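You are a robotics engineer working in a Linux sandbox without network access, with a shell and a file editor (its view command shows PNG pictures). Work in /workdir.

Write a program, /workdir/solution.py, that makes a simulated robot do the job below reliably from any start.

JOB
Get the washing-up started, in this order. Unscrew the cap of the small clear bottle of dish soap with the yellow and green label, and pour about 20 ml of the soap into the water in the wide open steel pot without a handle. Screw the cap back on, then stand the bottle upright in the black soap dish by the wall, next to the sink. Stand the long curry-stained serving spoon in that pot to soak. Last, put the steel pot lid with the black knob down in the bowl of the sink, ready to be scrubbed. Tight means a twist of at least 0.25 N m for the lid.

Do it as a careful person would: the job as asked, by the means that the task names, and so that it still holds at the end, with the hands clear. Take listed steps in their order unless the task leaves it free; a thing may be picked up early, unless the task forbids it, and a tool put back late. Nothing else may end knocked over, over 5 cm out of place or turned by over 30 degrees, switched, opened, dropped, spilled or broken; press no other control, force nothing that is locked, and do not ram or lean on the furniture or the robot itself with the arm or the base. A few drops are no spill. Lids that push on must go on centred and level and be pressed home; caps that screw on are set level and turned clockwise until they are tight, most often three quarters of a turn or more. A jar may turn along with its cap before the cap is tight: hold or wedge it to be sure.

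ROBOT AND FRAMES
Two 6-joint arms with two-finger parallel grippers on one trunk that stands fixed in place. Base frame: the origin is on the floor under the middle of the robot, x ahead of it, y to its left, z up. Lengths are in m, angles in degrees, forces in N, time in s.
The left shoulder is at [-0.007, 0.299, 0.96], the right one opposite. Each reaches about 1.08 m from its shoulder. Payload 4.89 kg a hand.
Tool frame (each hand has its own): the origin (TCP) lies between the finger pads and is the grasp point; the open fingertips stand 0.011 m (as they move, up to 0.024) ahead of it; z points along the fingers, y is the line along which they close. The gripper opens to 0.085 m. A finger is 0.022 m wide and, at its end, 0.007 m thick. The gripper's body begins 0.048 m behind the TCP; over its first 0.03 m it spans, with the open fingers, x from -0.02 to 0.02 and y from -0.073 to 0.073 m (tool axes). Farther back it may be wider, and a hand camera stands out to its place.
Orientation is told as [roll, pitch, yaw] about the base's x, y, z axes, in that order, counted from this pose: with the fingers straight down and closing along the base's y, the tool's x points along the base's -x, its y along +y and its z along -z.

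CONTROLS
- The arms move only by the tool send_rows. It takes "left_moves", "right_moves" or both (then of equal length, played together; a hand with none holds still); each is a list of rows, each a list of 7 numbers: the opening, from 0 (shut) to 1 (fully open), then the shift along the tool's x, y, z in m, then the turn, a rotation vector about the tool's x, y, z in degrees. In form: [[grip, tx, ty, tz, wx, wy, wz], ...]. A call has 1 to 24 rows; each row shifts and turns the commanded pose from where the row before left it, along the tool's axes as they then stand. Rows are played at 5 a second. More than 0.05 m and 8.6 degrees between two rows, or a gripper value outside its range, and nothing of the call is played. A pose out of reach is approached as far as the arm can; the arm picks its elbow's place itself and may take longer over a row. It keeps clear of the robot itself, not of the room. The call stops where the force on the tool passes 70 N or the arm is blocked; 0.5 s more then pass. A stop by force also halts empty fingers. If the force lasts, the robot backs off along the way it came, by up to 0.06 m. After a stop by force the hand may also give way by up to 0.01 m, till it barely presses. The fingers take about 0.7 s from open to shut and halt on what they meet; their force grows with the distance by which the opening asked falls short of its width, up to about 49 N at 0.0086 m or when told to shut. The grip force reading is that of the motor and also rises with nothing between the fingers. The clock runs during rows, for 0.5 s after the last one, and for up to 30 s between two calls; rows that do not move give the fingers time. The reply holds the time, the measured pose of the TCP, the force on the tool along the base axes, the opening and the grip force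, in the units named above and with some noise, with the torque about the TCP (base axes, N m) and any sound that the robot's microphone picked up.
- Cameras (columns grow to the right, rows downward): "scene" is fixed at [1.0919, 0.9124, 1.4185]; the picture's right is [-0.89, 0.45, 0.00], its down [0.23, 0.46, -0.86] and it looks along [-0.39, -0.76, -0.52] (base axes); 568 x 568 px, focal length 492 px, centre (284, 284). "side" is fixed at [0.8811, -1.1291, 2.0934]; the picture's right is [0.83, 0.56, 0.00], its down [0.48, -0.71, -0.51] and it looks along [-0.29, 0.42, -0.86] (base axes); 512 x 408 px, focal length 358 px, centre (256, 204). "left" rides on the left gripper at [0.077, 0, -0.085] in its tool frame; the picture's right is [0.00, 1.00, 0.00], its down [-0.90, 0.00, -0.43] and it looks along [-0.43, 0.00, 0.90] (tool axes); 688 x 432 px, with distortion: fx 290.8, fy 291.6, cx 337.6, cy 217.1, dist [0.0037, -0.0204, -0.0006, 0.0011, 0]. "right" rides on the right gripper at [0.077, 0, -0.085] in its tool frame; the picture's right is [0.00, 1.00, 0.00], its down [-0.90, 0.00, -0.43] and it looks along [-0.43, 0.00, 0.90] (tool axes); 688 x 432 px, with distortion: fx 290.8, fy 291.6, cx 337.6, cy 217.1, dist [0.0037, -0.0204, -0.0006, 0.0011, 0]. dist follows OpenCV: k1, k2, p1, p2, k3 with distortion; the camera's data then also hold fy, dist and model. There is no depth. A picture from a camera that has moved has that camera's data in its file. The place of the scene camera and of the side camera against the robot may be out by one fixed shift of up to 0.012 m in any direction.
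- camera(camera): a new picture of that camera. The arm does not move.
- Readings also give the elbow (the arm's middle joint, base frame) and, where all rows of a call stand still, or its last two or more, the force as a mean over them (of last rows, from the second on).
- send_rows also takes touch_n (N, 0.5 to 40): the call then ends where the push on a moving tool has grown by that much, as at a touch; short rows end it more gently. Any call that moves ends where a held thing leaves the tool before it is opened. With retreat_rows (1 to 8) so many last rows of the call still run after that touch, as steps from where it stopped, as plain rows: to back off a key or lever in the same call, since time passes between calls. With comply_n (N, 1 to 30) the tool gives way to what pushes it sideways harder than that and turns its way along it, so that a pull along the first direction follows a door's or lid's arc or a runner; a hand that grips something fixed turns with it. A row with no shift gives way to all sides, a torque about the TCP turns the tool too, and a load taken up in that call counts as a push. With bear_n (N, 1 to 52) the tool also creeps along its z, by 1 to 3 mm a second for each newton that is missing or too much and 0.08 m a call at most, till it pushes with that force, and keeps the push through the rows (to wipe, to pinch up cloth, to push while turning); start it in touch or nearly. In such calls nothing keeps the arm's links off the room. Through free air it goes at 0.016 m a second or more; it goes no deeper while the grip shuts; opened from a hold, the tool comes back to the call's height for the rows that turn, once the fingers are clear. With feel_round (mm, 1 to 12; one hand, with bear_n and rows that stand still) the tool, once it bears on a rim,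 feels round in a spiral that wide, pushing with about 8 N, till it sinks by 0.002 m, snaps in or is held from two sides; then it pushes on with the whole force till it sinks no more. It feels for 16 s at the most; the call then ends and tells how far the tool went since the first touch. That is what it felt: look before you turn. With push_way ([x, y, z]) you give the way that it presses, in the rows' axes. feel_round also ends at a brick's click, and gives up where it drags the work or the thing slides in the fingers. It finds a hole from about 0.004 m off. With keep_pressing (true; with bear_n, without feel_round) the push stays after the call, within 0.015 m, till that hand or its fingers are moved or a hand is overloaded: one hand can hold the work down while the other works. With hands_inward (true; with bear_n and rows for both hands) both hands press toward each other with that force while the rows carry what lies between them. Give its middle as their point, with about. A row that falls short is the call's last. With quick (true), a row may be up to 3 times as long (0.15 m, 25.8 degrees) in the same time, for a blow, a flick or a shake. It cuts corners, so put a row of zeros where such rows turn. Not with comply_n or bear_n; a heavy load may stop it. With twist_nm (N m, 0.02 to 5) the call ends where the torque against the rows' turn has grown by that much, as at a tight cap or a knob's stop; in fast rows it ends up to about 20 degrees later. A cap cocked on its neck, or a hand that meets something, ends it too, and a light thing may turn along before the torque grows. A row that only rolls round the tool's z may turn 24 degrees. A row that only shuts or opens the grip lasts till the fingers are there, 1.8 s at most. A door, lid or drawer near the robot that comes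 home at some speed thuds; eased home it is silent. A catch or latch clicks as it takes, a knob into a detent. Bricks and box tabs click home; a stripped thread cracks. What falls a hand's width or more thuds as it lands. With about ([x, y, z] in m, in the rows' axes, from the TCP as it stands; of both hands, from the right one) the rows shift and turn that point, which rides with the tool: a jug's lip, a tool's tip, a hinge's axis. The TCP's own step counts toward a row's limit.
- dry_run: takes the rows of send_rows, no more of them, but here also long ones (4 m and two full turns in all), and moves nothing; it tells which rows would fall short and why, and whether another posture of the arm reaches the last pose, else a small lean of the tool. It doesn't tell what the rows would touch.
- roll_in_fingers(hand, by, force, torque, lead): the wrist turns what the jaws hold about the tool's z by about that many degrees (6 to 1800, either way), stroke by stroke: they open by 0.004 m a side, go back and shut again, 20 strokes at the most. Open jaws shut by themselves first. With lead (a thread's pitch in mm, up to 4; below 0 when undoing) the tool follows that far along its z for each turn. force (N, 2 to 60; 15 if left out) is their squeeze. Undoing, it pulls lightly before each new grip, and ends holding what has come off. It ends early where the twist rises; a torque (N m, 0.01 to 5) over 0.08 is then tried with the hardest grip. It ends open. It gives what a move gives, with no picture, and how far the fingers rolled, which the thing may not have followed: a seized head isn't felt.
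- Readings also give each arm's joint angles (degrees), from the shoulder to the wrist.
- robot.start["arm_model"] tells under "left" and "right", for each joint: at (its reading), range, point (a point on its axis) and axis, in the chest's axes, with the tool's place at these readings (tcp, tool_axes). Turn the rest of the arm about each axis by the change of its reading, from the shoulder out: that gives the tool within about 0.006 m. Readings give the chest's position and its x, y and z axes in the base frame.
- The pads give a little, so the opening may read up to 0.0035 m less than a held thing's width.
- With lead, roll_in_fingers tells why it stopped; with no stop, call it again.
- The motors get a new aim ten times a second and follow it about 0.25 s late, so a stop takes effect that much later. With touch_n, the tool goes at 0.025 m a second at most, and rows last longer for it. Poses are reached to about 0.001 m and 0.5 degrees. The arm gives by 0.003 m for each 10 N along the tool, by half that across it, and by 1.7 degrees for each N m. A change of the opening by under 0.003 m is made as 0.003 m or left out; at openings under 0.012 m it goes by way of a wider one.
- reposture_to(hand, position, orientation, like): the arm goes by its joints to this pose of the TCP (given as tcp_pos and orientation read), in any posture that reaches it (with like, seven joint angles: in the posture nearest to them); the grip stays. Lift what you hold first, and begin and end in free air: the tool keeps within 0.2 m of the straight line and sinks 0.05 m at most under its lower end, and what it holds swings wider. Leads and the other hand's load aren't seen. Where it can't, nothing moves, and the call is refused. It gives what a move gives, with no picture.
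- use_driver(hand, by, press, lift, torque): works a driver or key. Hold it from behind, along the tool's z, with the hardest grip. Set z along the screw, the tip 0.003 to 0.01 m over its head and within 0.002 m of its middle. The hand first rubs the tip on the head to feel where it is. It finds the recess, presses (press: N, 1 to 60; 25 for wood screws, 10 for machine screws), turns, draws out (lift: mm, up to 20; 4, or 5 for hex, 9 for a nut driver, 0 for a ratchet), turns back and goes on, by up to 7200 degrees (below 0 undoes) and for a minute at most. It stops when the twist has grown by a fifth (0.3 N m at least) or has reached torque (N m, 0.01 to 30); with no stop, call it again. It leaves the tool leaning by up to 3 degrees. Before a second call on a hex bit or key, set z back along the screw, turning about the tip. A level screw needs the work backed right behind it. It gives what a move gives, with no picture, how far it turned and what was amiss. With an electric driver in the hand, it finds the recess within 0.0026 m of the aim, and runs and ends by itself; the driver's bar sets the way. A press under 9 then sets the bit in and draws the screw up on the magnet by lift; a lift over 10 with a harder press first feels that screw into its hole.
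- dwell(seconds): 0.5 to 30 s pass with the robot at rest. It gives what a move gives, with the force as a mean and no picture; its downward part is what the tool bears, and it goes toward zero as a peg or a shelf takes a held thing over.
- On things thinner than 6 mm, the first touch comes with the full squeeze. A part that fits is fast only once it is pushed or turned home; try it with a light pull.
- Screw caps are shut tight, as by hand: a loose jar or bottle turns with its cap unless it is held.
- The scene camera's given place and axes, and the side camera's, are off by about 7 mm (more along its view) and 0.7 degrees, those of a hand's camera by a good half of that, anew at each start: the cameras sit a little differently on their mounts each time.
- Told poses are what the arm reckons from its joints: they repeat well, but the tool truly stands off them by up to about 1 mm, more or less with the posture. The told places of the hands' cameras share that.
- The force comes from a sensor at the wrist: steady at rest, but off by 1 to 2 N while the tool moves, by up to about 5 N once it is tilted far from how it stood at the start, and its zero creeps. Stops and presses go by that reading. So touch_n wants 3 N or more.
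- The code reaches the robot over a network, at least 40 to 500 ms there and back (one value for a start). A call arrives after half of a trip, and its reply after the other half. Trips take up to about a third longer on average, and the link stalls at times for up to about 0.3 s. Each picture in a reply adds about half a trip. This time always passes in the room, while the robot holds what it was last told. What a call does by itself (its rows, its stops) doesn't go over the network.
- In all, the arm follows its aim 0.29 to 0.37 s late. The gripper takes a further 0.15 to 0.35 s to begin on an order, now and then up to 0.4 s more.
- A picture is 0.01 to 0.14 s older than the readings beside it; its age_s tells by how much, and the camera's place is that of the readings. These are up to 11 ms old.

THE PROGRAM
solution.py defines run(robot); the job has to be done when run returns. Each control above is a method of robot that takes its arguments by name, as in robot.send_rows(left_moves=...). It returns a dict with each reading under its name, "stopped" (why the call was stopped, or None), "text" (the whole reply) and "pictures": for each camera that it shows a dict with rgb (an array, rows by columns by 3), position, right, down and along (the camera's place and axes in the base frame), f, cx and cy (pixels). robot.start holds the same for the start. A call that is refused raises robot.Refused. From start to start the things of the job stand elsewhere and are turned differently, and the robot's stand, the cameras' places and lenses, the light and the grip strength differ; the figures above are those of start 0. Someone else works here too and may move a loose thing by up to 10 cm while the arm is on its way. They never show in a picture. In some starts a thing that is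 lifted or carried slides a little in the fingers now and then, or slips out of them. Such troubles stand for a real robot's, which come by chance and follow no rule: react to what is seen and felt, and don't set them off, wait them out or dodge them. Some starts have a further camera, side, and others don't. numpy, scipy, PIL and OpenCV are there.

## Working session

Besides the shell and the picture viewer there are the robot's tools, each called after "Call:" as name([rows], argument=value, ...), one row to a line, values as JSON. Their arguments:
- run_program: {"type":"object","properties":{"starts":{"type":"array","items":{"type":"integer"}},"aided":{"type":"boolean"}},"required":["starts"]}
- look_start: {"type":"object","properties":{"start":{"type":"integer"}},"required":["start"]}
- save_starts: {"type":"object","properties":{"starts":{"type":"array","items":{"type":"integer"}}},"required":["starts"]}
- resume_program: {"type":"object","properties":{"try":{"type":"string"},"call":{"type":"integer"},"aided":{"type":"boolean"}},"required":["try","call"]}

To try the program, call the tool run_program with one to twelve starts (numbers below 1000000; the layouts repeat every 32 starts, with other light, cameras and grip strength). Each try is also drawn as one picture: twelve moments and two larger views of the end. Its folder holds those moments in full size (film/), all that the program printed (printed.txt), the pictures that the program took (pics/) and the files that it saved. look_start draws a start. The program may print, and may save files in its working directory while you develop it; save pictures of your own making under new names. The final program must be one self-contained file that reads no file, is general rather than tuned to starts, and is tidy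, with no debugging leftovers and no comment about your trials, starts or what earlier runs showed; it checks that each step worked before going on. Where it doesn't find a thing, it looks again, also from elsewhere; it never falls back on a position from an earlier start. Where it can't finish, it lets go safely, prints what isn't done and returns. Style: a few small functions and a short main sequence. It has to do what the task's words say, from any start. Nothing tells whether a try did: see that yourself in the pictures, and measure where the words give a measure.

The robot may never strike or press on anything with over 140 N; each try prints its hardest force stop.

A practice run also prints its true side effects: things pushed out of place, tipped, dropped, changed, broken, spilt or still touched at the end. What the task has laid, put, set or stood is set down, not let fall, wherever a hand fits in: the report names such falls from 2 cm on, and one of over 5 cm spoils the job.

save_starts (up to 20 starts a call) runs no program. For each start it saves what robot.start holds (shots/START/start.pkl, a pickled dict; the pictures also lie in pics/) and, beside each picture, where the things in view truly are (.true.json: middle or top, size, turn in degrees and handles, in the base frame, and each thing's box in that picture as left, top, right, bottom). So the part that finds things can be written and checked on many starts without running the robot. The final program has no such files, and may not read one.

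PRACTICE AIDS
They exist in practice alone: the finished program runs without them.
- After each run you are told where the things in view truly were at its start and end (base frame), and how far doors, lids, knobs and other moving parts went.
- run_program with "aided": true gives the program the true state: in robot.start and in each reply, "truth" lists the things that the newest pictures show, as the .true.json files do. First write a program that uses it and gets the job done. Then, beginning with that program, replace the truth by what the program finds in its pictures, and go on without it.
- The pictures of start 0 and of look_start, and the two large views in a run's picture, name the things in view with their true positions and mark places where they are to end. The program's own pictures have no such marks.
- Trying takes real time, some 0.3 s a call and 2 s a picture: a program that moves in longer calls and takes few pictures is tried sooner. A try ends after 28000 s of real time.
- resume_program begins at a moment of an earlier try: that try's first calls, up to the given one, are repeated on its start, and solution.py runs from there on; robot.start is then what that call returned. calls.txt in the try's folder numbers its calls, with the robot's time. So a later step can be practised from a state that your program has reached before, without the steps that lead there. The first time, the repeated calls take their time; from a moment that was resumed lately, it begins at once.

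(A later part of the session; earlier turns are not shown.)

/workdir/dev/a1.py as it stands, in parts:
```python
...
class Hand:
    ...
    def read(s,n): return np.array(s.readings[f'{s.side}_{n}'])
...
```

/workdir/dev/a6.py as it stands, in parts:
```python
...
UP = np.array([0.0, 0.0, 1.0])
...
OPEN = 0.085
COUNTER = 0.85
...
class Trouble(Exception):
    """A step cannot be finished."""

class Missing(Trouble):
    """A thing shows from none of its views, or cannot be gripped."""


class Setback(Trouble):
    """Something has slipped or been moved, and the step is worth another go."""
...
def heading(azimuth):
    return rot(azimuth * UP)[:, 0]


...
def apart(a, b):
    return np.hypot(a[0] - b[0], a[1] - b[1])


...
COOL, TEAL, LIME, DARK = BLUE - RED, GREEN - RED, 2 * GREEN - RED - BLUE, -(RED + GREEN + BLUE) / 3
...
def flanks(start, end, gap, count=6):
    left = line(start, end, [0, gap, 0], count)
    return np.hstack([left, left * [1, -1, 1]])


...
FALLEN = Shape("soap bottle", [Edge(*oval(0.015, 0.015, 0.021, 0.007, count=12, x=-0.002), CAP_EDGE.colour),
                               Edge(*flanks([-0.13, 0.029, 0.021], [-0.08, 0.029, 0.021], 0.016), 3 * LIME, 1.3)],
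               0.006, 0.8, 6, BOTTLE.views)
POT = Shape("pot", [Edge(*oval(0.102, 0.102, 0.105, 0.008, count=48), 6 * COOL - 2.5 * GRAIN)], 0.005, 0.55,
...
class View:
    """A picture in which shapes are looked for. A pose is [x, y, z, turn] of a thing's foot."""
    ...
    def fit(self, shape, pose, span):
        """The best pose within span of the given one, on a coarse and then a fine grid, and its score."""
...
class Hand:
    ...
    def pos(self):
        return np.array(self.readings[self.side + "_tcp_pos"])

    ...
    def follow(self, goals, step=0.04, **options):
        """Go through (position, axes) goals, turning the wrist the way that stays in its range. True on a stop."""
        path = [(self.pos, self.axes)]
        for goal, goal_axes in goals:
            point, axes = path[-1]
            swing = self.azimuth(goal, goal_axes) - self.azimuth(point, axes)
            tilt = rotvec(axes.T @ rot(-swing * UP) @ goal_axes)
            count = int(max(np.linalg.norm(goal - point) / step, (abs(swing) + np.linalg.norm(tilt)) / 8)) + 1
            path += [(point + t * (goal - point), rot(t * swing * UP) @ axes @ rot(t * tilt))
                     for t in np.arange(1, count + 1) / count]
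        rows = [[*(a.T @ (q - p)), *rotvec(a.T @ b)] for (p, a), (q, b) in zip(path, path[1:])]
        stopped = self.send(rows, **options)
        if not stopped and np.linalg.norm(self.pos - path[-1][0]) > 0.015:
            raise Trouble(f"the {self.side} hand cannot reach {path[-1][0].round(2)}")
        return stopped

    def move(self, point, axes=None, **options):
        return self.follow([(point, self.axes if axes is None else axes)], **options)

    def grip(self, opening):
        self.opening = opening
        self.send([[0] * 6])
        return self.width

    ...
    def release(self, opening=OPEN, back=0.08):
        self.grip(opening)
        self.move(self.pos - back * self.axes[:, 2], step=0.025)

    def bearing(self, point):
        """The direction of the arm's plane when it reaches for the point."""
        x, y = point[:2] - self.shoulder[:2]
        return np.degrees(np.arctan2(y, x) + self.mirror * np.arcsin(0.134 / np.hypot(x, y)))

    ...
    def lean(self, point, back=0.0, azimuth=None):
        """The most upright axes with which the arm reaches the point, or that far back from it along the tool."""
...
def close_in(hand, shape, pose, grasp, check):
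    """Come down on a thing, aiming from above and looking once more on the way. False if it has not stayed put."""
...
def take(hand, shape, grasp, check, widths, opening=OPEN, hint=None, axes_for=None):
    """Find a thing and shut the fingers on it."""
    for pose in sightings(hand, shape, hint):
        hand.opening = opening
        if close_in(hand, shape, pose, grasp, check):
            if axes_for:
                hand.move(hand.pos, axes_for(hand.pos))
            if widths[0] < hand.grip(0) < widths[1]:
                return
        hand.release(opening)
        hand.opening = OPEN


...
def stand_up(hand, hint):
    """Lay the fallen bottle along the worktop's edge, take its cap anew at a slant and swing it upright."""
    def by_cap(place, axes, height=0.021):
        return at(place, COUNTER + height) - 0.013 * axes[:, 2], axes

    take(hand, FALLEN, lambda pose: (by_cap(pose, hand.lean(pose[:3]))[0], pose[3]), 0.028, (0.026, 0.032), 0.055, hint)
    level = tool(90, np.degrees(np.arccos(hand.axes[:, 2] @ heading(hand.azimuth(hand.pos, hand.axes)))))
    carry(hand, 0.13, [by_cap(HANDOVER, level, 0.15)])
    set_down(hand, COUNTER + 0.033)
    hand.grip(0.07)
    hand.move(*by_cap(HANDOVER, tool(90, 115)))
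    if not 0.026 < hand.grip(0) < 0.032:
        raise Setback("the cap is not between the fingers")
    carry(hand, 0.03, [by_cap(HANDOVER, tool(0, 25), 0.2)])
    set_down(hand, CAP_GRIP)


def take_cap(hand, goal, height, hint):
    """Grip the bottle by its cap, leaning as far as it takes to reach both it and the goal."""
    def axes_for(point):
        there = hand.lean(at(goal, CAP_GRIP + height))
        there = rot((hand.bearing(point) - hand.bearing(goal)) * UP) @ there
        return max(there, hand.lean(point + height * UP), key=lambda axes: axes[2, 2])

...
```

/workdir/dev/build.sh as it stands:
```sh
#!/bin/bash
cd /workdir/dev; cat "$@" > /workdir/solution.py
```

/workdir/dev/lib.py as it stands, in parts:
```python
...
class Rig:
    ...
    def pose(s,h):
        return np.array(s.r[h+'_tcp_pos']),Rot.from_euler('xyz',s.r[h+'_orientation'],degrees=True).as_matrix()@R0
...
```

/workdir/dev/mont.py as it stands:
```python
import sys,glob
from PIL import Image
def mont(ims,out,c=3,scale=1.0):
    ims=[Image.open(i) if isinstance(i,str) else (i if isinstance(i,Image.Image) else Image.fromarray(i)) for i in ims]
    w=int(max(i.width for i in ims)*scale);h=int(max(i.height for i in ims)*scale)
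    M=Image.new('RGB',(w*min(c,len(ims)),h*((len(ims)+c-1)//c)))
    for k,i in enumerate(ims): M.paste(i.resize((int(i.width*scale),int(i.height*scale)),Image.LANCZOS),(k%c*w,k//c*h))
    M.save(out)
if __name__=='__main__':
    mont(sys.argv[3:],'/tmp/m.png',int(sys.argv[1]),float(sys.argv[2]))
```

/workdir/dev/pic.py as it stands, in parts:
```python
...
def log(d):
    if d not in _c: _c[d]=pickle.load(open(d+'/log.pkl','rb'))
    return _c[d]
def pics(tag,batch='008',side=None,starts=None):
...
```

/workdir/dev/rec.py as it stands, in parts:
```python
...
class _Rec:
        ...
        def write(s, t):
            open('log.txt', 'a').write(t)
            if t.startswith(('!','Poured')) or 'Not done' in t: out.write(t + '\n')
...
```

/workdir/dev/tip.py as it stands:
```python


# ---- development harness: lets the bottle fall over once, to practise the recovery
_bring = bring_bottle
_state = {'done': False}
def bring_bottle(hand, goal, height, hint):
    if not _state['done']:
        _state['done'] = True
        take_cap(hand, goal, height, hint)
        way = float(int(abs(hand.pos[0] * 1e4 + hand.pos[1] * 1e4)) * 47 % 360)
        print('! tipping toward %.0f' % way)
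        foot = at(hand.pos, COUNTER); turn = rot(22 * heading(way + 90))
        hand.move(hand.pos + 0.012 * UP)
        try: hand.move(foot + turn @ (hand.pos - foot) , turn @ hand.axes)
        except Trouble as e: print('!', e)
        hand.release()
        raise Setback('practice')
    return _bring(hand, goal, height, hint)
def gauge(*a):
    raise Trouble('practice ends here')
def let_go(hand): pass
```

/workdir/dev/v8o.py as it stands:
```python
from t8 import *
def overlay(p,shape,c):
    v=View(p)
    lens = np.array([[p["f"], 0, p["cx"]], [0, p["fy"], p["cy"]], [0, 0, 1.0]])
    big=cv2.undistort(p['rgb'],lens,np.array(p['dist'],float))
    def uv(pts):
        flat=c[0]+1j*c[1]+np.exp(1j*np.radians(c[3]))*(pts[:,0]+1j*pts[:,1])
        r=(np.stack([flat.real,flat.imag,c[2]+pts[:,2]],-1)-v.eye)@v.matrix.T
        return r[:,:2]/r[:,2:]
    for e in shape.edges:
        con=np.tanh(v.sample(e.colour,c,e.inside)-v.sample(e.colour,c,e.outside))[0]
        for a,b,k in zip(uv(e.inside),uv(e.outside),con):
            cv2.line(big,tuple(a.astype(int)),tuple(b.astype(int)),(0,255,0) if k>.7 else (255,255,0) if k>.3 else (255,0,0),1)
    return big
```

View /tmp/a.png

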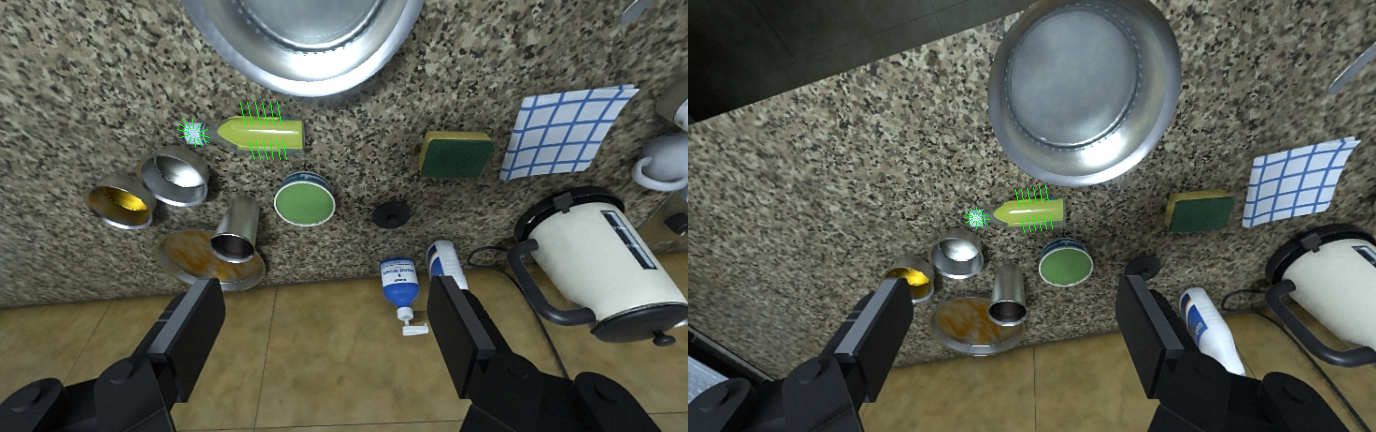

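```bash
cd /workdir/dev; ./build.sh a6.py tip.py rec.py
```

```text
(no output)
```

Call:
run_program(starts=[37,32,35,38,50,56,58,55], aided=true)

```text
start 37: the program ran to its end; ended at 245 s after 143 calls; force stops 0; side effects: dish soap tipped; picture: runs/014_start37/film.png
truly, at the start (base frame, m): dish soap bottle middle [0.947, 0.148, 0.93], turned -25.0 degrees; rice pot middle [0.747, 0.166, 0.902], turned -104.0 degrees; black soap dish top [0.605, -1.234, 0.854], turned 180.0 degrees; serving spoon middle [0.753, 0.597, 0.861], turned 142.0 degrees; pot lid middle [0.674, -0.936, 0.878], turned 42.0 degrees; sink top [0.19, -1.05, 0.68], turned -180.0 degrees
truly, at the end (base frame, m): dish soap bottle middle [0.88, 0.061, 0.871], turned -43.0 degrees; rice pot middle [0.747, 0.166, 0.902], turned -104.0 degrees; black soap dish top [0.605, -1.234, 0.854], turned 180.0 degrees; serving spoon middle [0.753, 0.597, 0.861], turned 142.0 degrees; rice pot top [0.747, 0.166, 0.854], turned -104.0 degrees; pot lid middle [0.674, -0.936, 0.878], turned 42.0 degrees; sink top [0.19, -1.05, 0.68], turned -180.0 degrees
truly, parts that move: spray bottle trigger turns from 0 (shut) to 20 (open) degrees: -0 at the start, -0 to -0 on the way, -0 at the end; soap dispenser pump slides from 0 (shut) to 13 (open) mm: -0 at the start, -0 to -0 on the way, -0 at the end
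! tipping toward 208
! setback: practice
Not done: soap into the pot and cap back on; bottle into the soap dish; spoon into the pot; lid into the sink (the soap bottle could not be found or taken).

start 32: the program ran to its end; ended at 34 s after 23 calls; force stops 0; side effects: dish soap tipped; picture: runs/014_start32/film.png
truly, at the start (base frame, m): dish soap bottle middle [0.697, -0.003, 0.93], turned 21.0 degrees; rice pot middle [0.8, 0.25, 0.902], turned -180.0 degrees; black soap dish top [0.555, -1.184, 0.854], turned 180.0 degrees; serving spoon middle [0.754, 0.498, 0.861], turned 56.0 degrees; pot lid middle [0.739, -0.95, 0.878], turned -83.0 degrees; sink top [0.14, -1.0, 0.68], turned -180.0 degrees; lid middle [0.697, -0.003, 1.002], turned 21.0 degrees
truly, at the end (base frame, m): dish soap bottle middle [0.749, -0.101, 0.871], turned 31.0 degrees; rice pot middle [0.8, 0.25, 0.902], turned -180.0 degrees; black soap dish top [0.555, -1.184, 0.854], turned 180.0 degrees; serving spoon middle [0.754, 0.498, 0.861], turned 56.0 degrees; rice pot top [0.8, 0.25, 0.854], turned -180.0 degrees; pot lid middle [0.739, -0.95, 0.878], turned -83.0 degrees; sink top [0.14, -1.0, 0.68], turned -180.0 degrees; lid middle [0.787, -0.164, 0.871], turned 31.0 degrees; curd bowl middle [0.925, -0.045, 0.872], turned -180.0 degrees; dal bowl middle [0.965, -0.165, 0.872], turned -180.0 degrees; tea tumbler middle [1.025, 0.025, 0.901], turned -180.0 degrees; dishwash paste tub middle [1.008, 0.145, 0.868], turned -180.0 degrees
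truly, parts that move: spray bottle trigger turns from 0 (shut) to 20 (open) degrees: -0 at the start, -0 to -0 on the way, -0 at the end
! tipping toward 313
! setback: practice
Not done: soap into the pot and cap back on; bottle into the soap dish; spoon into the pot; lid into the sink (the right hand cannot reach [ 0.78 -0.1   1.16]).

start 35: the program ran to its end; ended at 87 s after 58 calls; force stops 0; side effects: dish soap tipped; dish soap was dropped, not set down; picture: runs/014_start35/film.png
truly, at the start (base frame, m): dish soap bottle middle [0.88, -0.226, 0.93], turned -113.0 degrees; rice pot middle [0.782, 0.157, 0.902], turned -39.0 degrees; black soap dish top [0.605, -1.284, 0.854], turned 180.0 degrees; serving spoon middle [0.751, 0.421, 0.861], turned -170.0 degrees; rice pot top [0.782, 0.157, 0.854], turned -39.0 degrees; pot lid middle [0.694, -0.894, 0.878], turned 38.0 degrees; sink top [0.19, -1.1, 0.68], turned -180.0 degrees
truly, at the end (base frame, m): dish soap bottle middle [0.772, -0.23, 0.871], turned -83.0 degrees; rice pot middle [0.782, 0.157, 0.902], turned -39.0 degrees; black soap dish top [0.605, -1.284, 0.854], turned 180.0 degrees; serving spoon middle [0.751, 0.421, 0.861], turned -170.0 degrees; rice pot top [0.782, 0.157, 0.854], turned -39.0 degrees; pot lid middle [0.694, -0.894, 0.878], turned 38.0 degrees; sink top [0.19, -1.1, 0.68], turned -180.0 degrees; lid middle [0.7, -0.239, 0.871], turned -83.0 degrees; curd bowl middle [0.975, -0.145, 0.872], turned -180.0 degrees; dal bowl middle [1.015, -0.265, 0.872], turned -180.0 degrees; tea tumbler middle [1.075, -0.075, 0.901], turned -180.0 degrees
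! tipping toward 223
! setback: practice
Not done: soap into the pot and cap back on; bottle into the soap dish; spoon into the pot; lid into the sink (the right hand cannot reach [ 0.98 -0.24  0.97]).

start 38: the program ran to its end; ended at 134 s after 90 calls; force stops 0; side effects: dish soap tipped; dish soap was dropped, not set down; picture: runs/014_start38/film.png
truly, at the start (base frame, m): dish soap bottle middle [0.654, -0.001, 0.93], turned -71.0 degrees; rice pot middle [0.831, 0.17, 0.902], turned -1.0 degrees; black soap dish top [0.555, -1.234, 0.854], turned 180.0 degrees; serving spoon middle [0.716, 0.474, 0.861], turned 121.0 degrees; rice pot top [0.831, 0.17, 0.854], turned -1.0 degrees; pot lid middle [0.659, -0.913, 0.878], turned 101.0 degrees; sink top [0.14, -1.05, 0.68], turned -180.0 degrees; lid middle [0.654, -0.001, 1.002], turned -71.0 degrees
truly, at the end (base frame, m): dish soap bottle middle [0.576, -0.202, 0.021], turned -123.0 degrees; rice pot middle [0.831, 0.17, 0.902], turned -1.0 degrees; black soap dish top [0.555, -1.234, 0.854], turned 180.0 degrees; serving spoon middle [0.716, 0.474, 0.861], turned 121.0 degrees; rice pot top [0.831, 0.17, 0.854], turned -1.0 degrees; pot lid middle [0.659, -0.913, 0.878], turned 101.0 degrees; sink top [0.14, -1.05, 0.68], turned -180.0 degrees
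truly, parts that move: soap dispenser pump slides from 0 (shut) to 13 (open) mm: -0 at the start, -0 to -0 on the way, -0 at the end
! tipping toward 206
! setback: practice
Not done: soap into the pot and cap back on; bottle into the soap dish; spoon into the pot; lid into the sink (the soap bottle could not be found or taken).

start 50: the program ran to its end; ended at 30 s after 21 calls; force stops 0; side effects: none; picture: runs/014_start50/film.png
truly, at the start (base frame, m): dish soap bottle middle [0.817, 0.055, 0.93], turned -48.0 degrees; rice pot middle [0.712, 0.239, 0.902], turned -161.0 degrees; black soap dish top [0.555, -1.184, 0.854], turned 180.0 degrees; serving spoon middle [0.695, 0.596, 0.861], turned 33.0 degrees; rice pot top [0.712, 0.239, 0.854], turned -161.0 degrees; pot lid middle [0.695, -0.916, 0.878], turned -168.0 degrees
truly, at the end (base frame, m): dish soap bottle middle [0.82, 0.055, 0.93], turned -50.0 degrees; rice pot middle [0.712, 0.239, 0.902], turned -161.0 degrees; black soap dish top [0.555, -1.184, 0.854], turned 180.0 degrees; serving spoon middle [0.695, 0.596, 0.861], turned 33.0 degrees; rice pot top [0.712, 0.239, 0.854], turned -161.0 degrees; pot lid middle [0.695, -0.916, 0.878], turned -168.0 degrees; lid middle [0.82, 0.055, 1.002], turned -50.0 degrees; curd bowl middle [0.925, -0.045, 0.872], turned -180.0 degrees; tea tumbler middle [1.025, 0.025, 0.901], turned -180.0 degrees; dishwash paste tub middle [1.008, 0.145, 0.868], turned -180.0 degrees; dal bowl middle [0.965, -0.165, 0.872], turned -180.0 degrees; curry plate middle [1.165, -0.1, 0.862], turned 180.0 degrees; sink plug middle [1.085, 0.295, 0.863], turned -180.0 degrees; sponge middle [0.955, 0.39, 0.866]
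! tipping toward 334
!
Not done: soap into the pot and cap back on; bottle into the soap dish; spoon into the pot; lid into the sink (the right hand cannot reach [0.84 0.03 1.09]).

start 56: the program ran to its end; ended at 223 s after 122 calls; force stops 0; side effects: dish soap/cap is still touched; picture: runs/014_start56/film.png
truly, at the start (base frame, m): dish soap bottle middle [0.911, -0.035, 0.93], turned -61.0 degrees; rice pot middle [0.819, 0.19, 0.902], turned -174.0 degrees; black soap dish top [0.605, -1.284, 0.854], turned 180.0 degrees; serving spoon middle [0.791, 0.394, 0.861], turned -7.0 degrees; rice pot top [0.819, 0.19, 0.854], turned -174.0 degrees; pot lid middle [0.796, -0.917, 0.878], turned -175.0 degrees; sink top [0.19, -1.1, 0.68], turned -180.0 degrees
truly, at the end (base frame, m): dish soap bottle middle [0.71, -0.281, 0.93], turned 0.0 degrees; rice pot middle [0.819, 0.19, 0.902], turned -174.0 degrees; black soap dish top [0.605, -1.284, 0.854], turned 180.0 degrees; serving spoon middle [0.791, 0.394, 0.861], turned -7.0 degrees; rice pot top [0.819, 0.19, 0.854], turned -174.0 degrees; pot lid middle [0.796, -0.917, 0.878], turned -175.0 degrees; sink top [0.19, -1.1, 0.68], turned -180.0 degrees; lid middle [0.71, -0.28, 1.003], turned 0.0 degrees; curd bowl middle [0.975, -0.145, 0.872], turned -180.0 degrees; dal bowl middle [1.015, -0.265, 0.872], turned -180.0 degrees; tea tumbler middle [1.075, -0.075, 0.901], turned -180.0 degrees
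! tipping toward 239
! setback: practice
! setback: the bottle had fallen over
Not done: soap into the pot and cap back on; bottle into the soap dish; spoon into the pot; lid into the sink (practice ends here).

start 58: the program ran to its end; ended at 35 s after 21 calls; force stops 0; side effects: none; picture: runs/014_start58/film.png
truly, at the start (base frame, m): dish soap bottle middle [0.832, -0.033, 0.93], turned 100.0 degrees; rice pot middle [0.864, 0.135, 0.902], turned 81.0 degrees; black soap dish top [0.605, -1.234, 0.854], turned 180.0 degrees; serving spoon middle [0.818, 0.504, 0.861], turned 100.0 degrees; pot lid middle [0.563, -0.922, 0.878], turned -19.0 degrees; sink top [0.19, -1.05, 0.68], turned -180.0 degrees
truly, at the end (base frame, m): dish soap bottle middle [0.833, -0.03, 0.93], turned 100.0 degrees; rice pot middle [0.864, 0.135, 0.902], turned 81.0 degrees; black soap dish top [0.605, -1.234, 0.854], turned 180.0 degrees; serving spoon middle [0.818, 0.504, 0.861], turned 100.0 degrees; rice pot top [0.864, 0.135, 0.854], turned 81.0 degrees; pot lid middle [0.563, -0.922, 0.878], turned -19.0 degrees; sink top [0.19, -1.05, 0.68], turned -180.0 degrees; lid middle [0.833, -0.03, 1.002], turned 100.0 degrees; curd bowl middle [0.975, -0.095, 0.872], turned -180.0 degrees; tea tumbler middle [1.075, -0.025, 0.901], turned -180.0 degrees; dishwash paste tub middle [1.058, 0.095, 0.868], turned -180.0 degrees; dal bowl middle [1.015, -0.215, 0.872], turned -180.0 degrees; sponge middle [1.005, 0.34, 0.866]; sink plug middle [1.135, 0.245, 0.863], turned -180.0 degrees; curry plate middle [1.215, -0.15, 0.862], turned 180.0 degrees
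! tipping toward 81
!
Not done: soap into the pot and cap back on; bottle into the soap dish; spoon into the pot; lid into the sink (the right hand cannot reach [0.83 0.02 1.09]).

start 55: the program ran to its end; ended at 39 s after 23 calls; force stops 0; side effects: dish soap tipped; dish soap was dropped, not set down; picture: runs/014_start55/film.png
truly, at the start (base frame, m): dish soap bottle middle [0.727, -0.135, 0.93], turned -24.0 degrees; rice pot middle [0.719, 0.05, 0.902], turned 87.0 degrees; black soap dish top [0.554, -1.334, 0.854], turned 180.0 degrees; serving spoon middle [0.698, 0.263, 0.861], turned -176.0 degrees; rice pot top [0.719, 0.05, 0.854], turned 87.0 degrees; pot lid middle [0.597, -1.088, 0.878], turned 1.0 degrees; sink top [0.14, -1.15, 0.68], turned 180.0 degrees
truly, at the end (base frame, m): dish soap bottle middle [0.795, -0.054, 0.871], turned -46.0 degrees; rice pot middle [0.719, 0.05, 0.902], turned 87.0 degrees; black soap dish top [0.554, -1.334, 0.854], turned 180.0 degrees; serving spoon middle [0.698, 0.263, 0.861], turned -176.0 degrees; rice pot top [0.719, 0.05, 0.854], turned 87.0 degrees; pot lid middle [0.597, -1.088, 0.878], turned 1.0 degrees; lid middle [0.847, -0.003, 0.871], turned -46.0 degrees; curd bowl middle [0.925, -0.195, 0.872], turned 180.0 degrees; dishwash paste tub middle [1.008, -0.005, 0.868], turned 180.0 degrees; tea tumbler middle [1.025, -0.125, 0.901], turned 180.0 degrees; sponge middle [0.955, 0.24, 0.866]; dal bowl middle [0.965, -0.315, 0.872], turned 180.0 degrees
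! tipping toward 84
! setback: practice
Not done: soap into the pot and cap back on; bottle into the soap dish; spoon into the pot; lid into the sink (the right hand cannot reach [ 0.74 -0.01  1.16]).
```

```bash
cd /workdir; ls dev/*.py | tail -30 | tr '\n' ' '; echo; for s in 37 35; do echo == $s; awk '/setback: practice/{f=1} f' runs/014_start$s/log.txt | grep -v LOW | awk '/^PIC/{p=$2" "$4; next} {print p, $0}' | cut -c1-175 | sed 's/<take_cap.*lambda>//' | head -24; done; for s in 32 55; do echo == $s; tail -4 runs/014_start$s/log.txt | cut -c1-160; done
```

```text
dev/scores.py dev/slide.py dev/sset.py dev/t1.py dev/t2.py dev/t3.py dev/t4.py dev/t5.py dev/t6.py dev/t7.py dev/t8.py dev/tip.py dev/v1.py dev/v10.py dev/v11.py dev/v12.py dev/v13.py dev/v14.py dev/v2.py dev/v3.py dev/v4.py dev/v5.py dev/v6.py dev/v7.py dev/v8.py dev/v8o.py dev/v9.py dev/x1.py dev/x2.py dev/x3.py 
== 37
 ! setback: practice
57 sightings<take<stand_up<take_cap<bring_bottle<bring_bottle<add_soap   fit soap bottle [   0.833    -0.0042    0.85   -130.6639] 0.99 
59 close_in<take<stand_up<take_cap<bring_bottle<bring_bottle<add_soap   fit soap bottle [   0.8193    0.0034    0.85   -132.3038] 0.98 
65 sightings<take<stand_up<take_cap<bring_bottle<bring_bottle<add_soap   fit soap bottle [   0.8328   -0.0052    0.85   -131.3234] 0.99 
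67 close_in<take<stand_up<take_cap<bring_bottle<bring_bottle<add_soap   fit soap bottle [   0.8192    0.0032    0.85   -132.5269] 0.98 
73 sightings<take<stand_up<take_cap<bring_bottle<bring_bottle<add_soap   fit soap bottle [   0.8308   -0.0017    0.85   -130.2574] 0.98 
75 close_in<take<stand_up<take_cap<bring_bottle<bring_bottle<add_soap   fit soap bottle [   0.8193    0.0006    0.85   -130.2105] 0.95 
81 sightings<take<stand_up<take_cap<bring_bottle<bring_bottle<add_soap   fit soap bottle [   0.8316   -0.002     0.85   -130.1807] 0.99 
83 close_in<take<stand_up<take_cap<bring_bottle<bring_bottle<add_soap   fit soap bottle [   0.8193    0.0035    0.85   -132.7088] 0.97 
89 sightings<take<stand_up<take_cap<bring_bottle<bring_bottle<add_soap   fit soap bottle [   0.8339   -0.0028    0.85   -130.9904] 1.0 
91 close_in<take<stand_up<take_cap<bring_bottle<bring_bottle<add_soap   fit soap bottle [   0.8193    0.0035    0.85   -132.4708] 0.98 
99 sightings<take<stand_up<take_cap<bring_bottle<bring_bottle<add_soap   fit soap bottle [   0.8344   -0.0006    0.85   -133.6524] 0.99 
101 close_in<take<stand_up<take_cap<bring_bottle<bring_bottle<add_soap   fit soap bottle [   0.819     0.0052    0.85   -133.8896] 0.98 
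109 sightings<take<stand_up<take_cap<bring_bottle<bring_bottle<add_soap   fit soap bottle [   0.8308   -0.0002    0.85   -130.2179] 0.99 
111 close_in<take<stand_up<take_cap<bring_bottle<bring_bottle<add_soap   fit soap bottle [   0.8193    0.005     0.85   -132.4444] 0.95 
117 sightings<take<stand_up<take_cap<bring_bottle<bring_bottle<add_soap   fit soap bottle [   0.8311   -0.0012    0.85   -129.8933] 0.99 
119 close_in<take<stand_up<take_cap<bring_bottle<bring_bottle<add_soap   fit soap bottle [   0.8192    0.0037    0.85   -131.9927] 0.98 
125 sightings<take<stand_up<take_cap<bring_bottle<bring_bottle<add_soap   fit soap bottle [   0.8344   -0.003     0.85   -130.82  ] 1.0 
127 close_in<take<stand_up<take_cap<bring_bottle<bring_bottle<add_soap   fit soap bottle [   0.8193    0.004     0.85   -133.2179] 0.98 
135 sightings<take<stand_up<take_cap<bring_bottle<bring_bottle<add_soap   fit soap bottle [   0.8344   -0.0009    0.85   -133.6408] 0.99 
137 close_in<take<stand_up<take_cap<bring_bottle<bring_bottle<add_soap   fit soap bottle [   0.8191    0.0053    0.85   -133.6498] 0.98 
143 sightings<take<stand_up<take_cap<bring_bottle<bring_bottle<add_soap Not done: soap into the pot and cap back on; bottle into the soap dish; spoon into the pot; lid into th
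== 35
 ! setback: practice
56 sightings<take<stand_up<take_cap<bring_bottle<bring_bottle<square_up   fit soap bottle [   1.0692   -0.2344    0.85   -145.9848] 0.84 
56 sightings<take<stand_up<take_cap<bring_bottle<bring_bottle<square_up Not done: soap into the pot and cap back on; bottle into the soap dish; spoon into the pot; lid into th
== 32
  fit soap bottle [ 0.6962 -0.0096  0.85   23.7576] 1.0 
! tipping toward 313
! setback: practice
Not done: soap into the pot and cap back on; bottle into the soap dish; spoon into the pot; lid into the sink (the right hand cannot reach [ 0.78 -0.1   1.16]).
== 55
  fit soap bottle [ 0.7231 -0.1375  0.85   11.8923] 1.0 
! tipping toward 84
! setback: practice
Not done: soap into the pot and cap back on; bottle into the soap dish; spoon into the pot; lid into the sink (the right hand cannot reach [ 0.74 -0.01  1.16]).
```

```bash
cd /workdir; grep -m3 '  stop' runs/014_start37/log.txt | sed 's/<take_cap.*lambda>//' | cut -c1-230; cd dev; cat > v15.py <<'E'
from pic import *
from a6 import *
from v8o import overlay
ims=[]
for s,ns in ((37,(59,)),(35,(56,))):
    for p in pics('.*','014',starts=[s]):
        if p['n'] in ns:
            v=View(p); c,sc=v.fit(FALLEN,[.9,-.1,COUNTER,0],[.24,.24,0,180]); print(s,c.round(3),sc,pos(p['T']['lid']) if 'lid' in p['T'] else None,pos(p['T']['dish soap bottle'])); ims.append(overlay(p,FALLEN,c))
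mont(ims,'/tmp/a.png',2)
L=log('/workdir/runs/014_start37')
for i in range(56,63): print(i+1,L[i]['call'],L[i]['stack'][1:4],L[i].get('left_tcp_pos'),L[i].get('left_orientation'),L[i].get('left_wrist_force'),(L[i]['stopped'] or '')[:30])
E
python3 v15.py
```

```text
37 [   0.819    0.003    0.85  -132.3  ] 0.976444 [0.83  0.008 0.871] [0.88  0.061 0.871]
35 [   1.035   -0.002    0.85  -125.922] 0.81275666 [ 0.7   -0.239  0.871] [ 0.772 -0.23   0.871]
57 camera ['sightings', 'take', 'stand_up'] None None None 
58 send_rows ['send', 'follow', 'move'] [0.8239, -0.0008, 1.0027] [4.5, 2.0, -130.6] [0.5, 0.4, 0.2] 
59 camera ['close_in', 'take', 'stand_up'] None None None 
60 send_rows ['send', 'follow', 'move'] [0.8195, 0.0039, 0.9115] [-0.1, -0.1, -132.5] [-0.1, 0.5, 0.0] 
61 camera ['close_in', 'take', 'stand_up'] None None None 
62 send_rows ['send', 'grip', 'release'] [0.8197, 0.0038, 0.9117] [0.0, -0.1, -132.5] [0.0, 0.0, 0.2] 
63 send_rows ['send', 'follow', 'move'] [0.8195, 0.004, 0.9918] [0.0, -0.1, -132.5] [0.4, 0.3, 0.1] 
```

View /tmp/a.png

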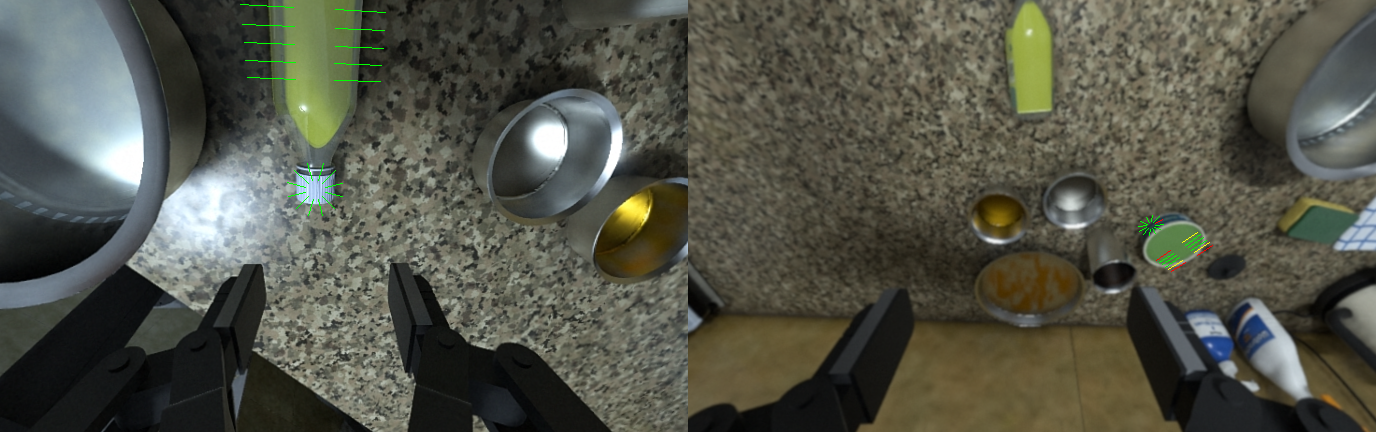

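```bash
cd /workdir/dev; python3 - <<'E'
s=open('a6.py').read()
def rep(a,b):
    global s
    assert s.count(a)==1,(a,s.count(a)); s=s.replace(a,b)
rep("flanks([-0.13, 0.029, 0.021], [-0.08, 0.029, 0.021], 0.016), 3 * LIME, 1.3)],\n               0.006, 0.8, 6","flanks([-0.125, 0.028, 0.021], [-0.06, 0.028, 0.021], 0.016), 3 * LIME, 1.1)],\n               0.006, 0.85, 6")
rep("pose[3]), 0.028, (0.026, 0.032), 0.055, hint)","pose[3]), 0.1, (0.026, 0.032), 0.055, hint)")
open('a6.py','w').write(s)
E
cat > v16.py <<'E'
from pic import *
from a6 import *
T=[];F=[]
P=[p for p in pics('.*','013',starts=[37]) if p['n']>22][::3]
for s in (37,35,56): P+=[p for p in pics('.*stand_up.*|sightings<take<take_cap.*','014',starts=[s]) if p['n']>24][::2]
P+=[p for p in pics('sightings<take<take_cap.*','014',starts=[38]) if p['n']>24][::3]
for p in P:
    b=p['T']['dish soap bottle']; g=pos(b)
    if g[2]>.9: continue
    v=View(p); c,sc=v.fit(FALLEN,[.86,-.08,COUNTER,0],[.27,.3,0,180])
    (T if abs(apart(c,g)-.072)<.025 and g[2]>.8 else F).append((round(float(sc),2),p['start'],p['n']))
print('true',sorted(T)[:8],len(T)); print('false',sorted(F)[::-1][:8])
E
python3 v16.py
cat > tip.py <<'E'


# ---- development harness: pushes the bottle over once, to practise the recovery
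_bring = bring_bottle
_state = {'done': False}
def bring_bottle(hand, goal, height, hint):
    if not _state['done']:
        _state['done'] = True
        take_cap(hand, goal, height, hint)
        hand.grip(OPEN)
        way = float(int(abs(hand.pos[0] * 1e4 + hand.pos[1] * 1e4)) * 47 % 360)
        while not 0.68 < (hand.pos + 0.17 * heading(way))[0] < 0.93 or (hand.pos + 0.17 * heading(way))[1] > 0.03: way = (way + 37) % 360
        print('! tipping toward %.0f' % way)
        b = hand.bearing(hand.pos); goal = hand.pos + 0.085 * heading(way)
        axes = hand.lean(goal + 0.05 * UP, azimuth=b + (way + 90 - b + 90) % 180 - 90)
        hand.move(hand.pos, axes); hand.move(goal, step=0.012); hand.move(goal + 0.05 * UP)
        raise Setback('practice')
    return _bring(hand, goal, height, hint)
def gauge(*a):
    raise Trouble('practice ends here')
def let_go(hand): pass
E
./build.sh a6.py tip.py rec.py
```

```text
true [(0.56, 37, 103), (0.57, 37, 93), (0.57, 37, 129), (0.58, 37, 61), (0.58, 37, 77), (0.58, 37, 113), (0.6, 37, 139), (0.74, 56, 72)] 44
false [(0.95, 38, 50), (0.94, 38, 38), (0.87, 38, 26), (0.83, 35, 36), (0.82, 35, 48), (0.81, 38, 44), (0.79, 38, 32), (0.78, 35, 28)]
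```

```bash
cd /workdir/dev; cat > v17.py <<'E'
from pic import *
from a6 import *
from v8o import overlay
ims=[]
for s,ns in ((38,(50,)),(35,(36,)),(56,(72,))):
    for p in pics('.*','014',starts=[s]):
        if p['n'] in ns:
            v=View(p); c,sc=v.fit(FALLEN,[.86,-.08,COUNTER,0],[.27,.3,0,180]); print(s,p['tag'][:30],c.round(3),sc); ims.append(overlay(p,FALLEN,c))
mont(ims,'/tmp/a.png',3,.75)
E
python3 v17.py
```

```text
38 sightings<take<take_cap<bring_ [   0.967    0.066    0.85  -146.993] 0.94918156
35 sightings<take<take_cap<bring_ [  1.093  -0.323   0.85  -43.36 ] 0.8300981
56 close_in<take<stand_up<take_ca [   0.757   -0.144    0.85  -146.257] 0.73707867
```

View /tmp/a.png

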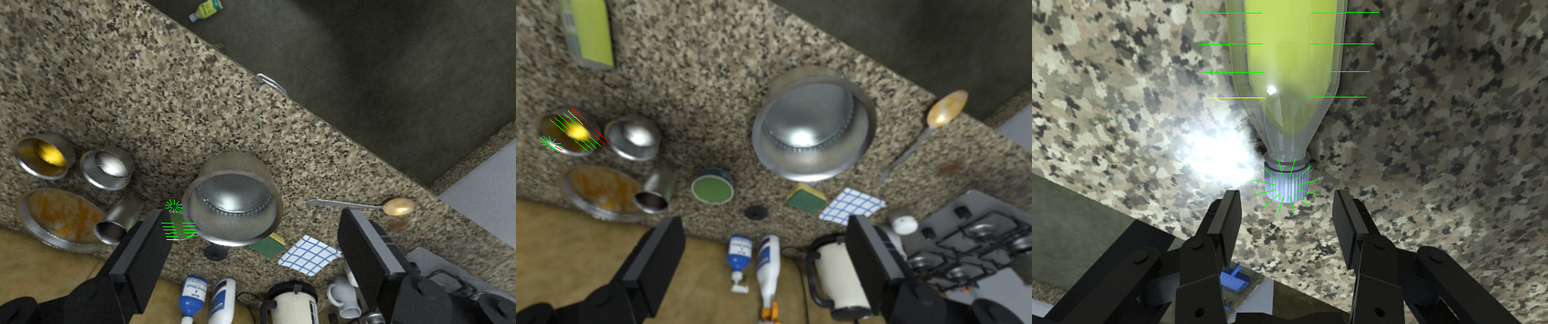

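```bash
cd /workdir/dev; python3 - <<'E'
s=open('a6.py').read()
def rep(a,b):
    global s
    assert s.count(a)==1,(a,s.count(a)); s=s.replace(a,b)
rep('''class Missing(Trouble):''','''class OutOfReach(Trouble):
    """The arm has fallen short of a pose."""


class Missing(Trouble):''')
rep('''raise Trouble(f"the {self.side} hand cannot reach''','''raise OutOfReach(f"the {self.side} hand cannot reach''')
rep('''        if close_in(hand, shape, pose, grasp, check):
            if axes_for:
                hand.move(hand.pos, axes_for(hand.pos))
            if widths[0] < hand.grip(0) < widths[1]:
                return
        hand.release(opening)
        hand.opening = OPEN
''','''        with suppress(OutOfReach):
            if close_in(hand, shape, pose, grasp, check):
                if axes_for:
                    hand.move(hand.pos, axes_for(hand.pos))
                if widths[0] < hand.grip(0) < widths[1]:
                    return
        hand.release(opening)
        hand.opening = OPEN
''')
rep('''        self.grip(opening)
        self.move(self.pos - back * self.axes[:, 2], step=0.025)
''','''        self.grip(opening)
        with suppress(OutOfReach):
            self.move(self.pos - back * self.axes[:, 2], step=0.025)
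''')
open('a6.py','w').write(s)
E
./build.sh a6.py tip.py rec.py; python3 -c "import ast;ast.parse(open('/workdir/solution.py').read())"
```

```text
(no output)
```

Call:
run_program(starts=[37,32,35,50,58,55], aided=true)

```text
start 37: the program ran to its end; ended at 172 s after 107 calls; force stops 0; side effects: dish soap tipped; picture: runs/015_start37/film.png
truly, at the start (base frame, m): dish soap bottle middle [0.947, 0.148, 0.93], turned -25.0 degrees; rice pot middle [0.747, 0.166, 0.902], turned -104.0 degrees; black soap dish top [0.605, -1.234, 0.854], turned 180.0 degrees; serving spoon middle [0.753, 0.597, 0.861], turned 142.0 degrees; pot lid middle [0.674, -0.936, 0.878], turned 42.0 degrees; sink top [0.19, -1.05, 0.68], turned -180.0 degrees
truly, at the end (base frame, m): dish soap bottle middle [0.912, 0.055, 0.871], turned -16.0 degrees; rice pot middle [0.747, 0.166, 0.902], turned -104.0 degrees; black soap dish top [0.605, -1.234, 0.854], turned 180.0 degrees; serving spoon middle [0.753, 0.597, 0.861], turned 142.0 degrees; rice pot top [0.747, 0.166, 0.854], turned -104.0 degrees; pot lid middle [0.674, -0.936, 0.878], turned 42.0 degrees; sink top [0.19, -1.05, 0.68], turned -180.0 degrees
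truly, parts that move: spray bottle trigger turns from 0 (shut) to 20 (open) degrees: -0 at the start, -0 to -0 on the way, -0 at the end; soap dispenser pump slides from 0 (shut) to 13 (open) mm: -0 at the start, -0 to -0 on the way, -0 at the end
! tipping toward 254
! setback: practice
Not done: soap into the pot and cap back on; bottle into the soap dish; spoon into the pot; lid into the sink (the soap bottle could not be found or taken).

start 32: the program ran to its end; ended at 180 s after 103 calls; force stops 0; side effects: dish soap/cap is still touched; picture: runs/015_start32/film.png
truly, at the start (base frame, m): dish soap bottle middle [0.697, -0.003, 0.93], turned 21.0 degrees; rice pot middle [0.8, 0.25, 0.902], turned -180.0 degrees; black soap dish top [0.555, -1.184, 0.854], turned 180.0 degrees; serving spoon middle [0.754, 0.498, 0.861], turned 56.0 degrees; pot lid middle [0.739, -0.95, 0.878], turned -83.0 degrees; sink top [0.14, -1.0, 0.68], turned -180.0 degrees; lid middle [0.697, -0.003, 1.002], turned 21.0 degrees
truly, at the end (base frame, m): dish soap bottle middle [0.712, -0.281, 0.93], turned -7.0 degrees; rice pot middle [0.8, 0.25, 0.902], turned -180.0 degrees; black soap dish top [0.555, -1.184, 0.854], turned 180.0 degrees; serving spoon middle [0.754, 0.498, 0.861], turned 56.0 degrees; pot lid middle [0.739, -0.95, 0.878], turned -83.0 degrees; sink top [0.14, -1.0, 0.68], turned -180.0 degrees; lid middle [0.712, -0.28, 1.003], turned -7.0 degrees; dal bowl middle [0.965, -0.165, 0.872], turned -180.0 degrees; curd bowl middle [0.925, -0.045, 0.872], turned -180.0 degrees
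truly, parts that move: spray bottle trigger turns from 0 (shut) to 20 (open) degrees: -0 at the start, -0 to -0 on the way, -0 at the end
! tipping toward 288
! setback: practice
! setback: the bottle had fallen over
Not done: soap into the pot and cap back on; bottle into the soap dish; spoon into the pot; lid into the sink (practice ends here).

start 35: the program ran to its end; ended at 239 s after 130 calls; force stops 0; side effects: dish soap tipped; picture: runs/015_start35/film.png
truly, at the start (base frame, m): dish soap bottle middle [0.88, -0.226, 0.93], turned -113.0 degrees; rice pot middle [0.782, 0.157, 0.902], turned -39.0 degrees; black soap dish top [0.605, -1.284, 0.854], turned 180.0 degrees; serving spoon middle [0.751, 0.421, 0.861], turned -170.0 degrees; rice pot top [0.782, 0.157, 0.854], turned -39.0 degrees; pot lid middle [0.694, -0.894, 0.878], turned 38.0 degrees; sink top [0.19, -1.1, 0.68], turned -180.0 degrees
truly, at the end (base frame, m): dish soap bottle middle [0.782, -0.204, 0.871], turned -104.0 degrees; rice pot middle [0.782, 0.157, 0.902], turned -39.0 degrees; black soap dish top [0.605, -1.284, 0.854], turned 180.0 degrees; serving spoon middle [0.751, 0.421, 0.861], turned -170.0 degrees; rice pot top [0.782, 0.157, 0.854], turned -39.0 degrees; pot lid middle [0.694, -0.894, 0.878], turned 38.0 degrees; sink top [0.19, -1.1, 0.68], turned -180.0 degrees; lid middle [0.712, -0.186, 0.871], turned -104.0 degrees; curd bowl middle [0.975, -0.145, 0.872], turned -180.0 degrees; dal bowl middle [1.015, -0.265, 0.872], turned -180.0 degrees; tea tumbler middle [1.075, -0.075, 0.901], turned -180.0 degrees
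! tipping toward 223
! setback: practice
Not done: soap into the pot and cap back on; bottle into the soap dish; spoon into the pot; lid into the sink (the soap bottle could not be found or taken).

start 50: the program ran to its end; ended at 185 s after 106 calls; force stops 0; side effects: dish soap/cap is still touched; picture: runs/015_start50/film.png
truly, at the start (base frame, m): dish soap bottle middle [0.817, 0.055, 0.93], turned -48.0 degrees; rice pot middle [0.712, 0.239, 0.902], turned -161.0 degrees; black soap dish top [0.555, -1.184, 0.854], turned 180.0 degrees; serving spoon middle [0.695, 0.596, 0.861], turned 33.0 degrees; rice pot top [0.712, 0.239, 0.854], turned -161.0 degrees; pot lid middle [0.695, -0.916, 0.878], turned -168.0 degrees
truly, at the end (base frame, m): dish soap bottle middle [0.708, -0.28, 0.93], turned 2.0 degrees; rice pot middle [0.712, 0.239, 0.902], turned -161.0 degrees; black soap dish top [0.555, -1.184, 0.854], turned 180.0 degrees; serving spoon middle [0.695, 0.596, 0.861], turned 33.0 degrees; rice pot top [0.712, 0.239, 0.854], turned -161.0 degrees; pot lid middle [0.695, -0.916, 0.878], turned -168.0 degrees; lid middle [0.708, -0.281, 1.003], turned 2.0 degrees; dal bowl middle [0.965, -0.165, 0.872], turned -180.0 degrees; curd bowl middle [0.925, -0.045, 0.872], turned -180.0 degrees
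! tipping toward 232
! setback: practice
! setback: the bottle had fallen over
Not done: soap into the pot and cap back on; bottle into the soap dish; spoon into the pot; lid into the sink (practice ends here).

start 58: the program ran to its end; ended at 299 s after 177 calls; force stops 0; side effects: dish soap/cap is still touched; picture: runs/015_start58/film.png
truly, at the start (base frame, m): dish soap bottle middle [0.832, -0.033, 0.93], turned 100.0 degrees; rice pot middle [0.864, 0.135, 0.902], turned 81.0 degrees; black soap dish top [0.605, -1.234, 0.854], turned 180.0 degrees; serving spoon middle [0.818, 0.504, 0.861], turned 100.0 degrees; pot lid middle [0.563, -0.922, 0.878], turned -19.0 degrees; sink top [0.19, -1.05, 0.68], turned -180.0 degrees
truly, at the end (base frame, m): dish soap bottle middle [0.711, -0.279, 0.93], turned -4.0 degrees; rice pot middle [0.864, 0.135, 0.902], turned 81.0 degrees; black soap dish top [0.605, -1.234, 0.854], turned 180.0 degrees; serving spoon middle [0.818, 0.504, 0.861], turned 100.0 degrees; pot lid middle [0.563, -0.922, 0.878], turned -19.0 degrees; sink top [0.19, -1.05, 0.68], turned -180.0 degrees; lid middle [0.711, -0.28, 1.003], turned -4.0 degrees; dal bowl middle [1.015, -0.215, 0.872], turned -180.0 degrees; curd bowl middle [0.975, -0.095, 0.872], turned -180.0 degrees
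! tipping toward 230
! setback: practice
! setback: the right hand lost what it held
! setback: the bottle had fallen over
Not done: soap into the pot and cap back on; bottle into the soap dish; spoon into the pot; lid into the sink (practice ends here).

start 55: the program ran to its end; ended at 219 s after 130 calls; force stops 0; side effects: dish soap tipped; picture: runs/015_start55/film.png
truly, at the start (base frame, m): dish soap bottle middle [0.727, -0.135, 0.93], turned -24.0 degrees; rice pot middle [0.719, 0.05, 0.902], turned 87.0 degrees; black soap dish top [0.554, -1.334, 0.854], turned 180.0 degrees; serving spoon middle [0.698, 0.263, 0.861], turned -176.0 degrees; rice pot top [0.719, 0.05, 0.854], turned 87.0 degrees; pot lid middle [0.597, -1.088, 0.878], turned 1.0 degrees; sink top [0.14, -1.15, 0.68], turned 180.0 degrees
truly, at the end (base frame, m): dish soap bottle middle [0.79, -0.059, 0.871], turned -49.0 degrees; rice pot middle [0.717, 0.049, 0.902], turned 87.0 degrees; black soap dish top [0.554, -1.334, 0.854], turned 180.0 degrees; serving spoon middle [0.698, 0.263, 0.861], turned -176.0 degrees; rice pot top [0.717, 0.049, 0.854], turned 87.0 degrees; pot lid middle [0.597, -1.088, 0.878], turned 1.0 degrees
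truly, parts that move: spray bottle trigger turns from 0 (shut) to 20 (open) degrees: -0 at the start, -0 to -0 on the way, -0 at the end; soap dispenser pump slides from 0 (shut) to 13 (open) mm: -0 at the start, -0 to -0 on the way, -0 at the end
! tipping toward 52
! setback: practice
Not done: soap into the pot and cap back on; bottle into the soap dish; spoon into the pot; lid into the sink (the soap bottle could not be found or taken).
```

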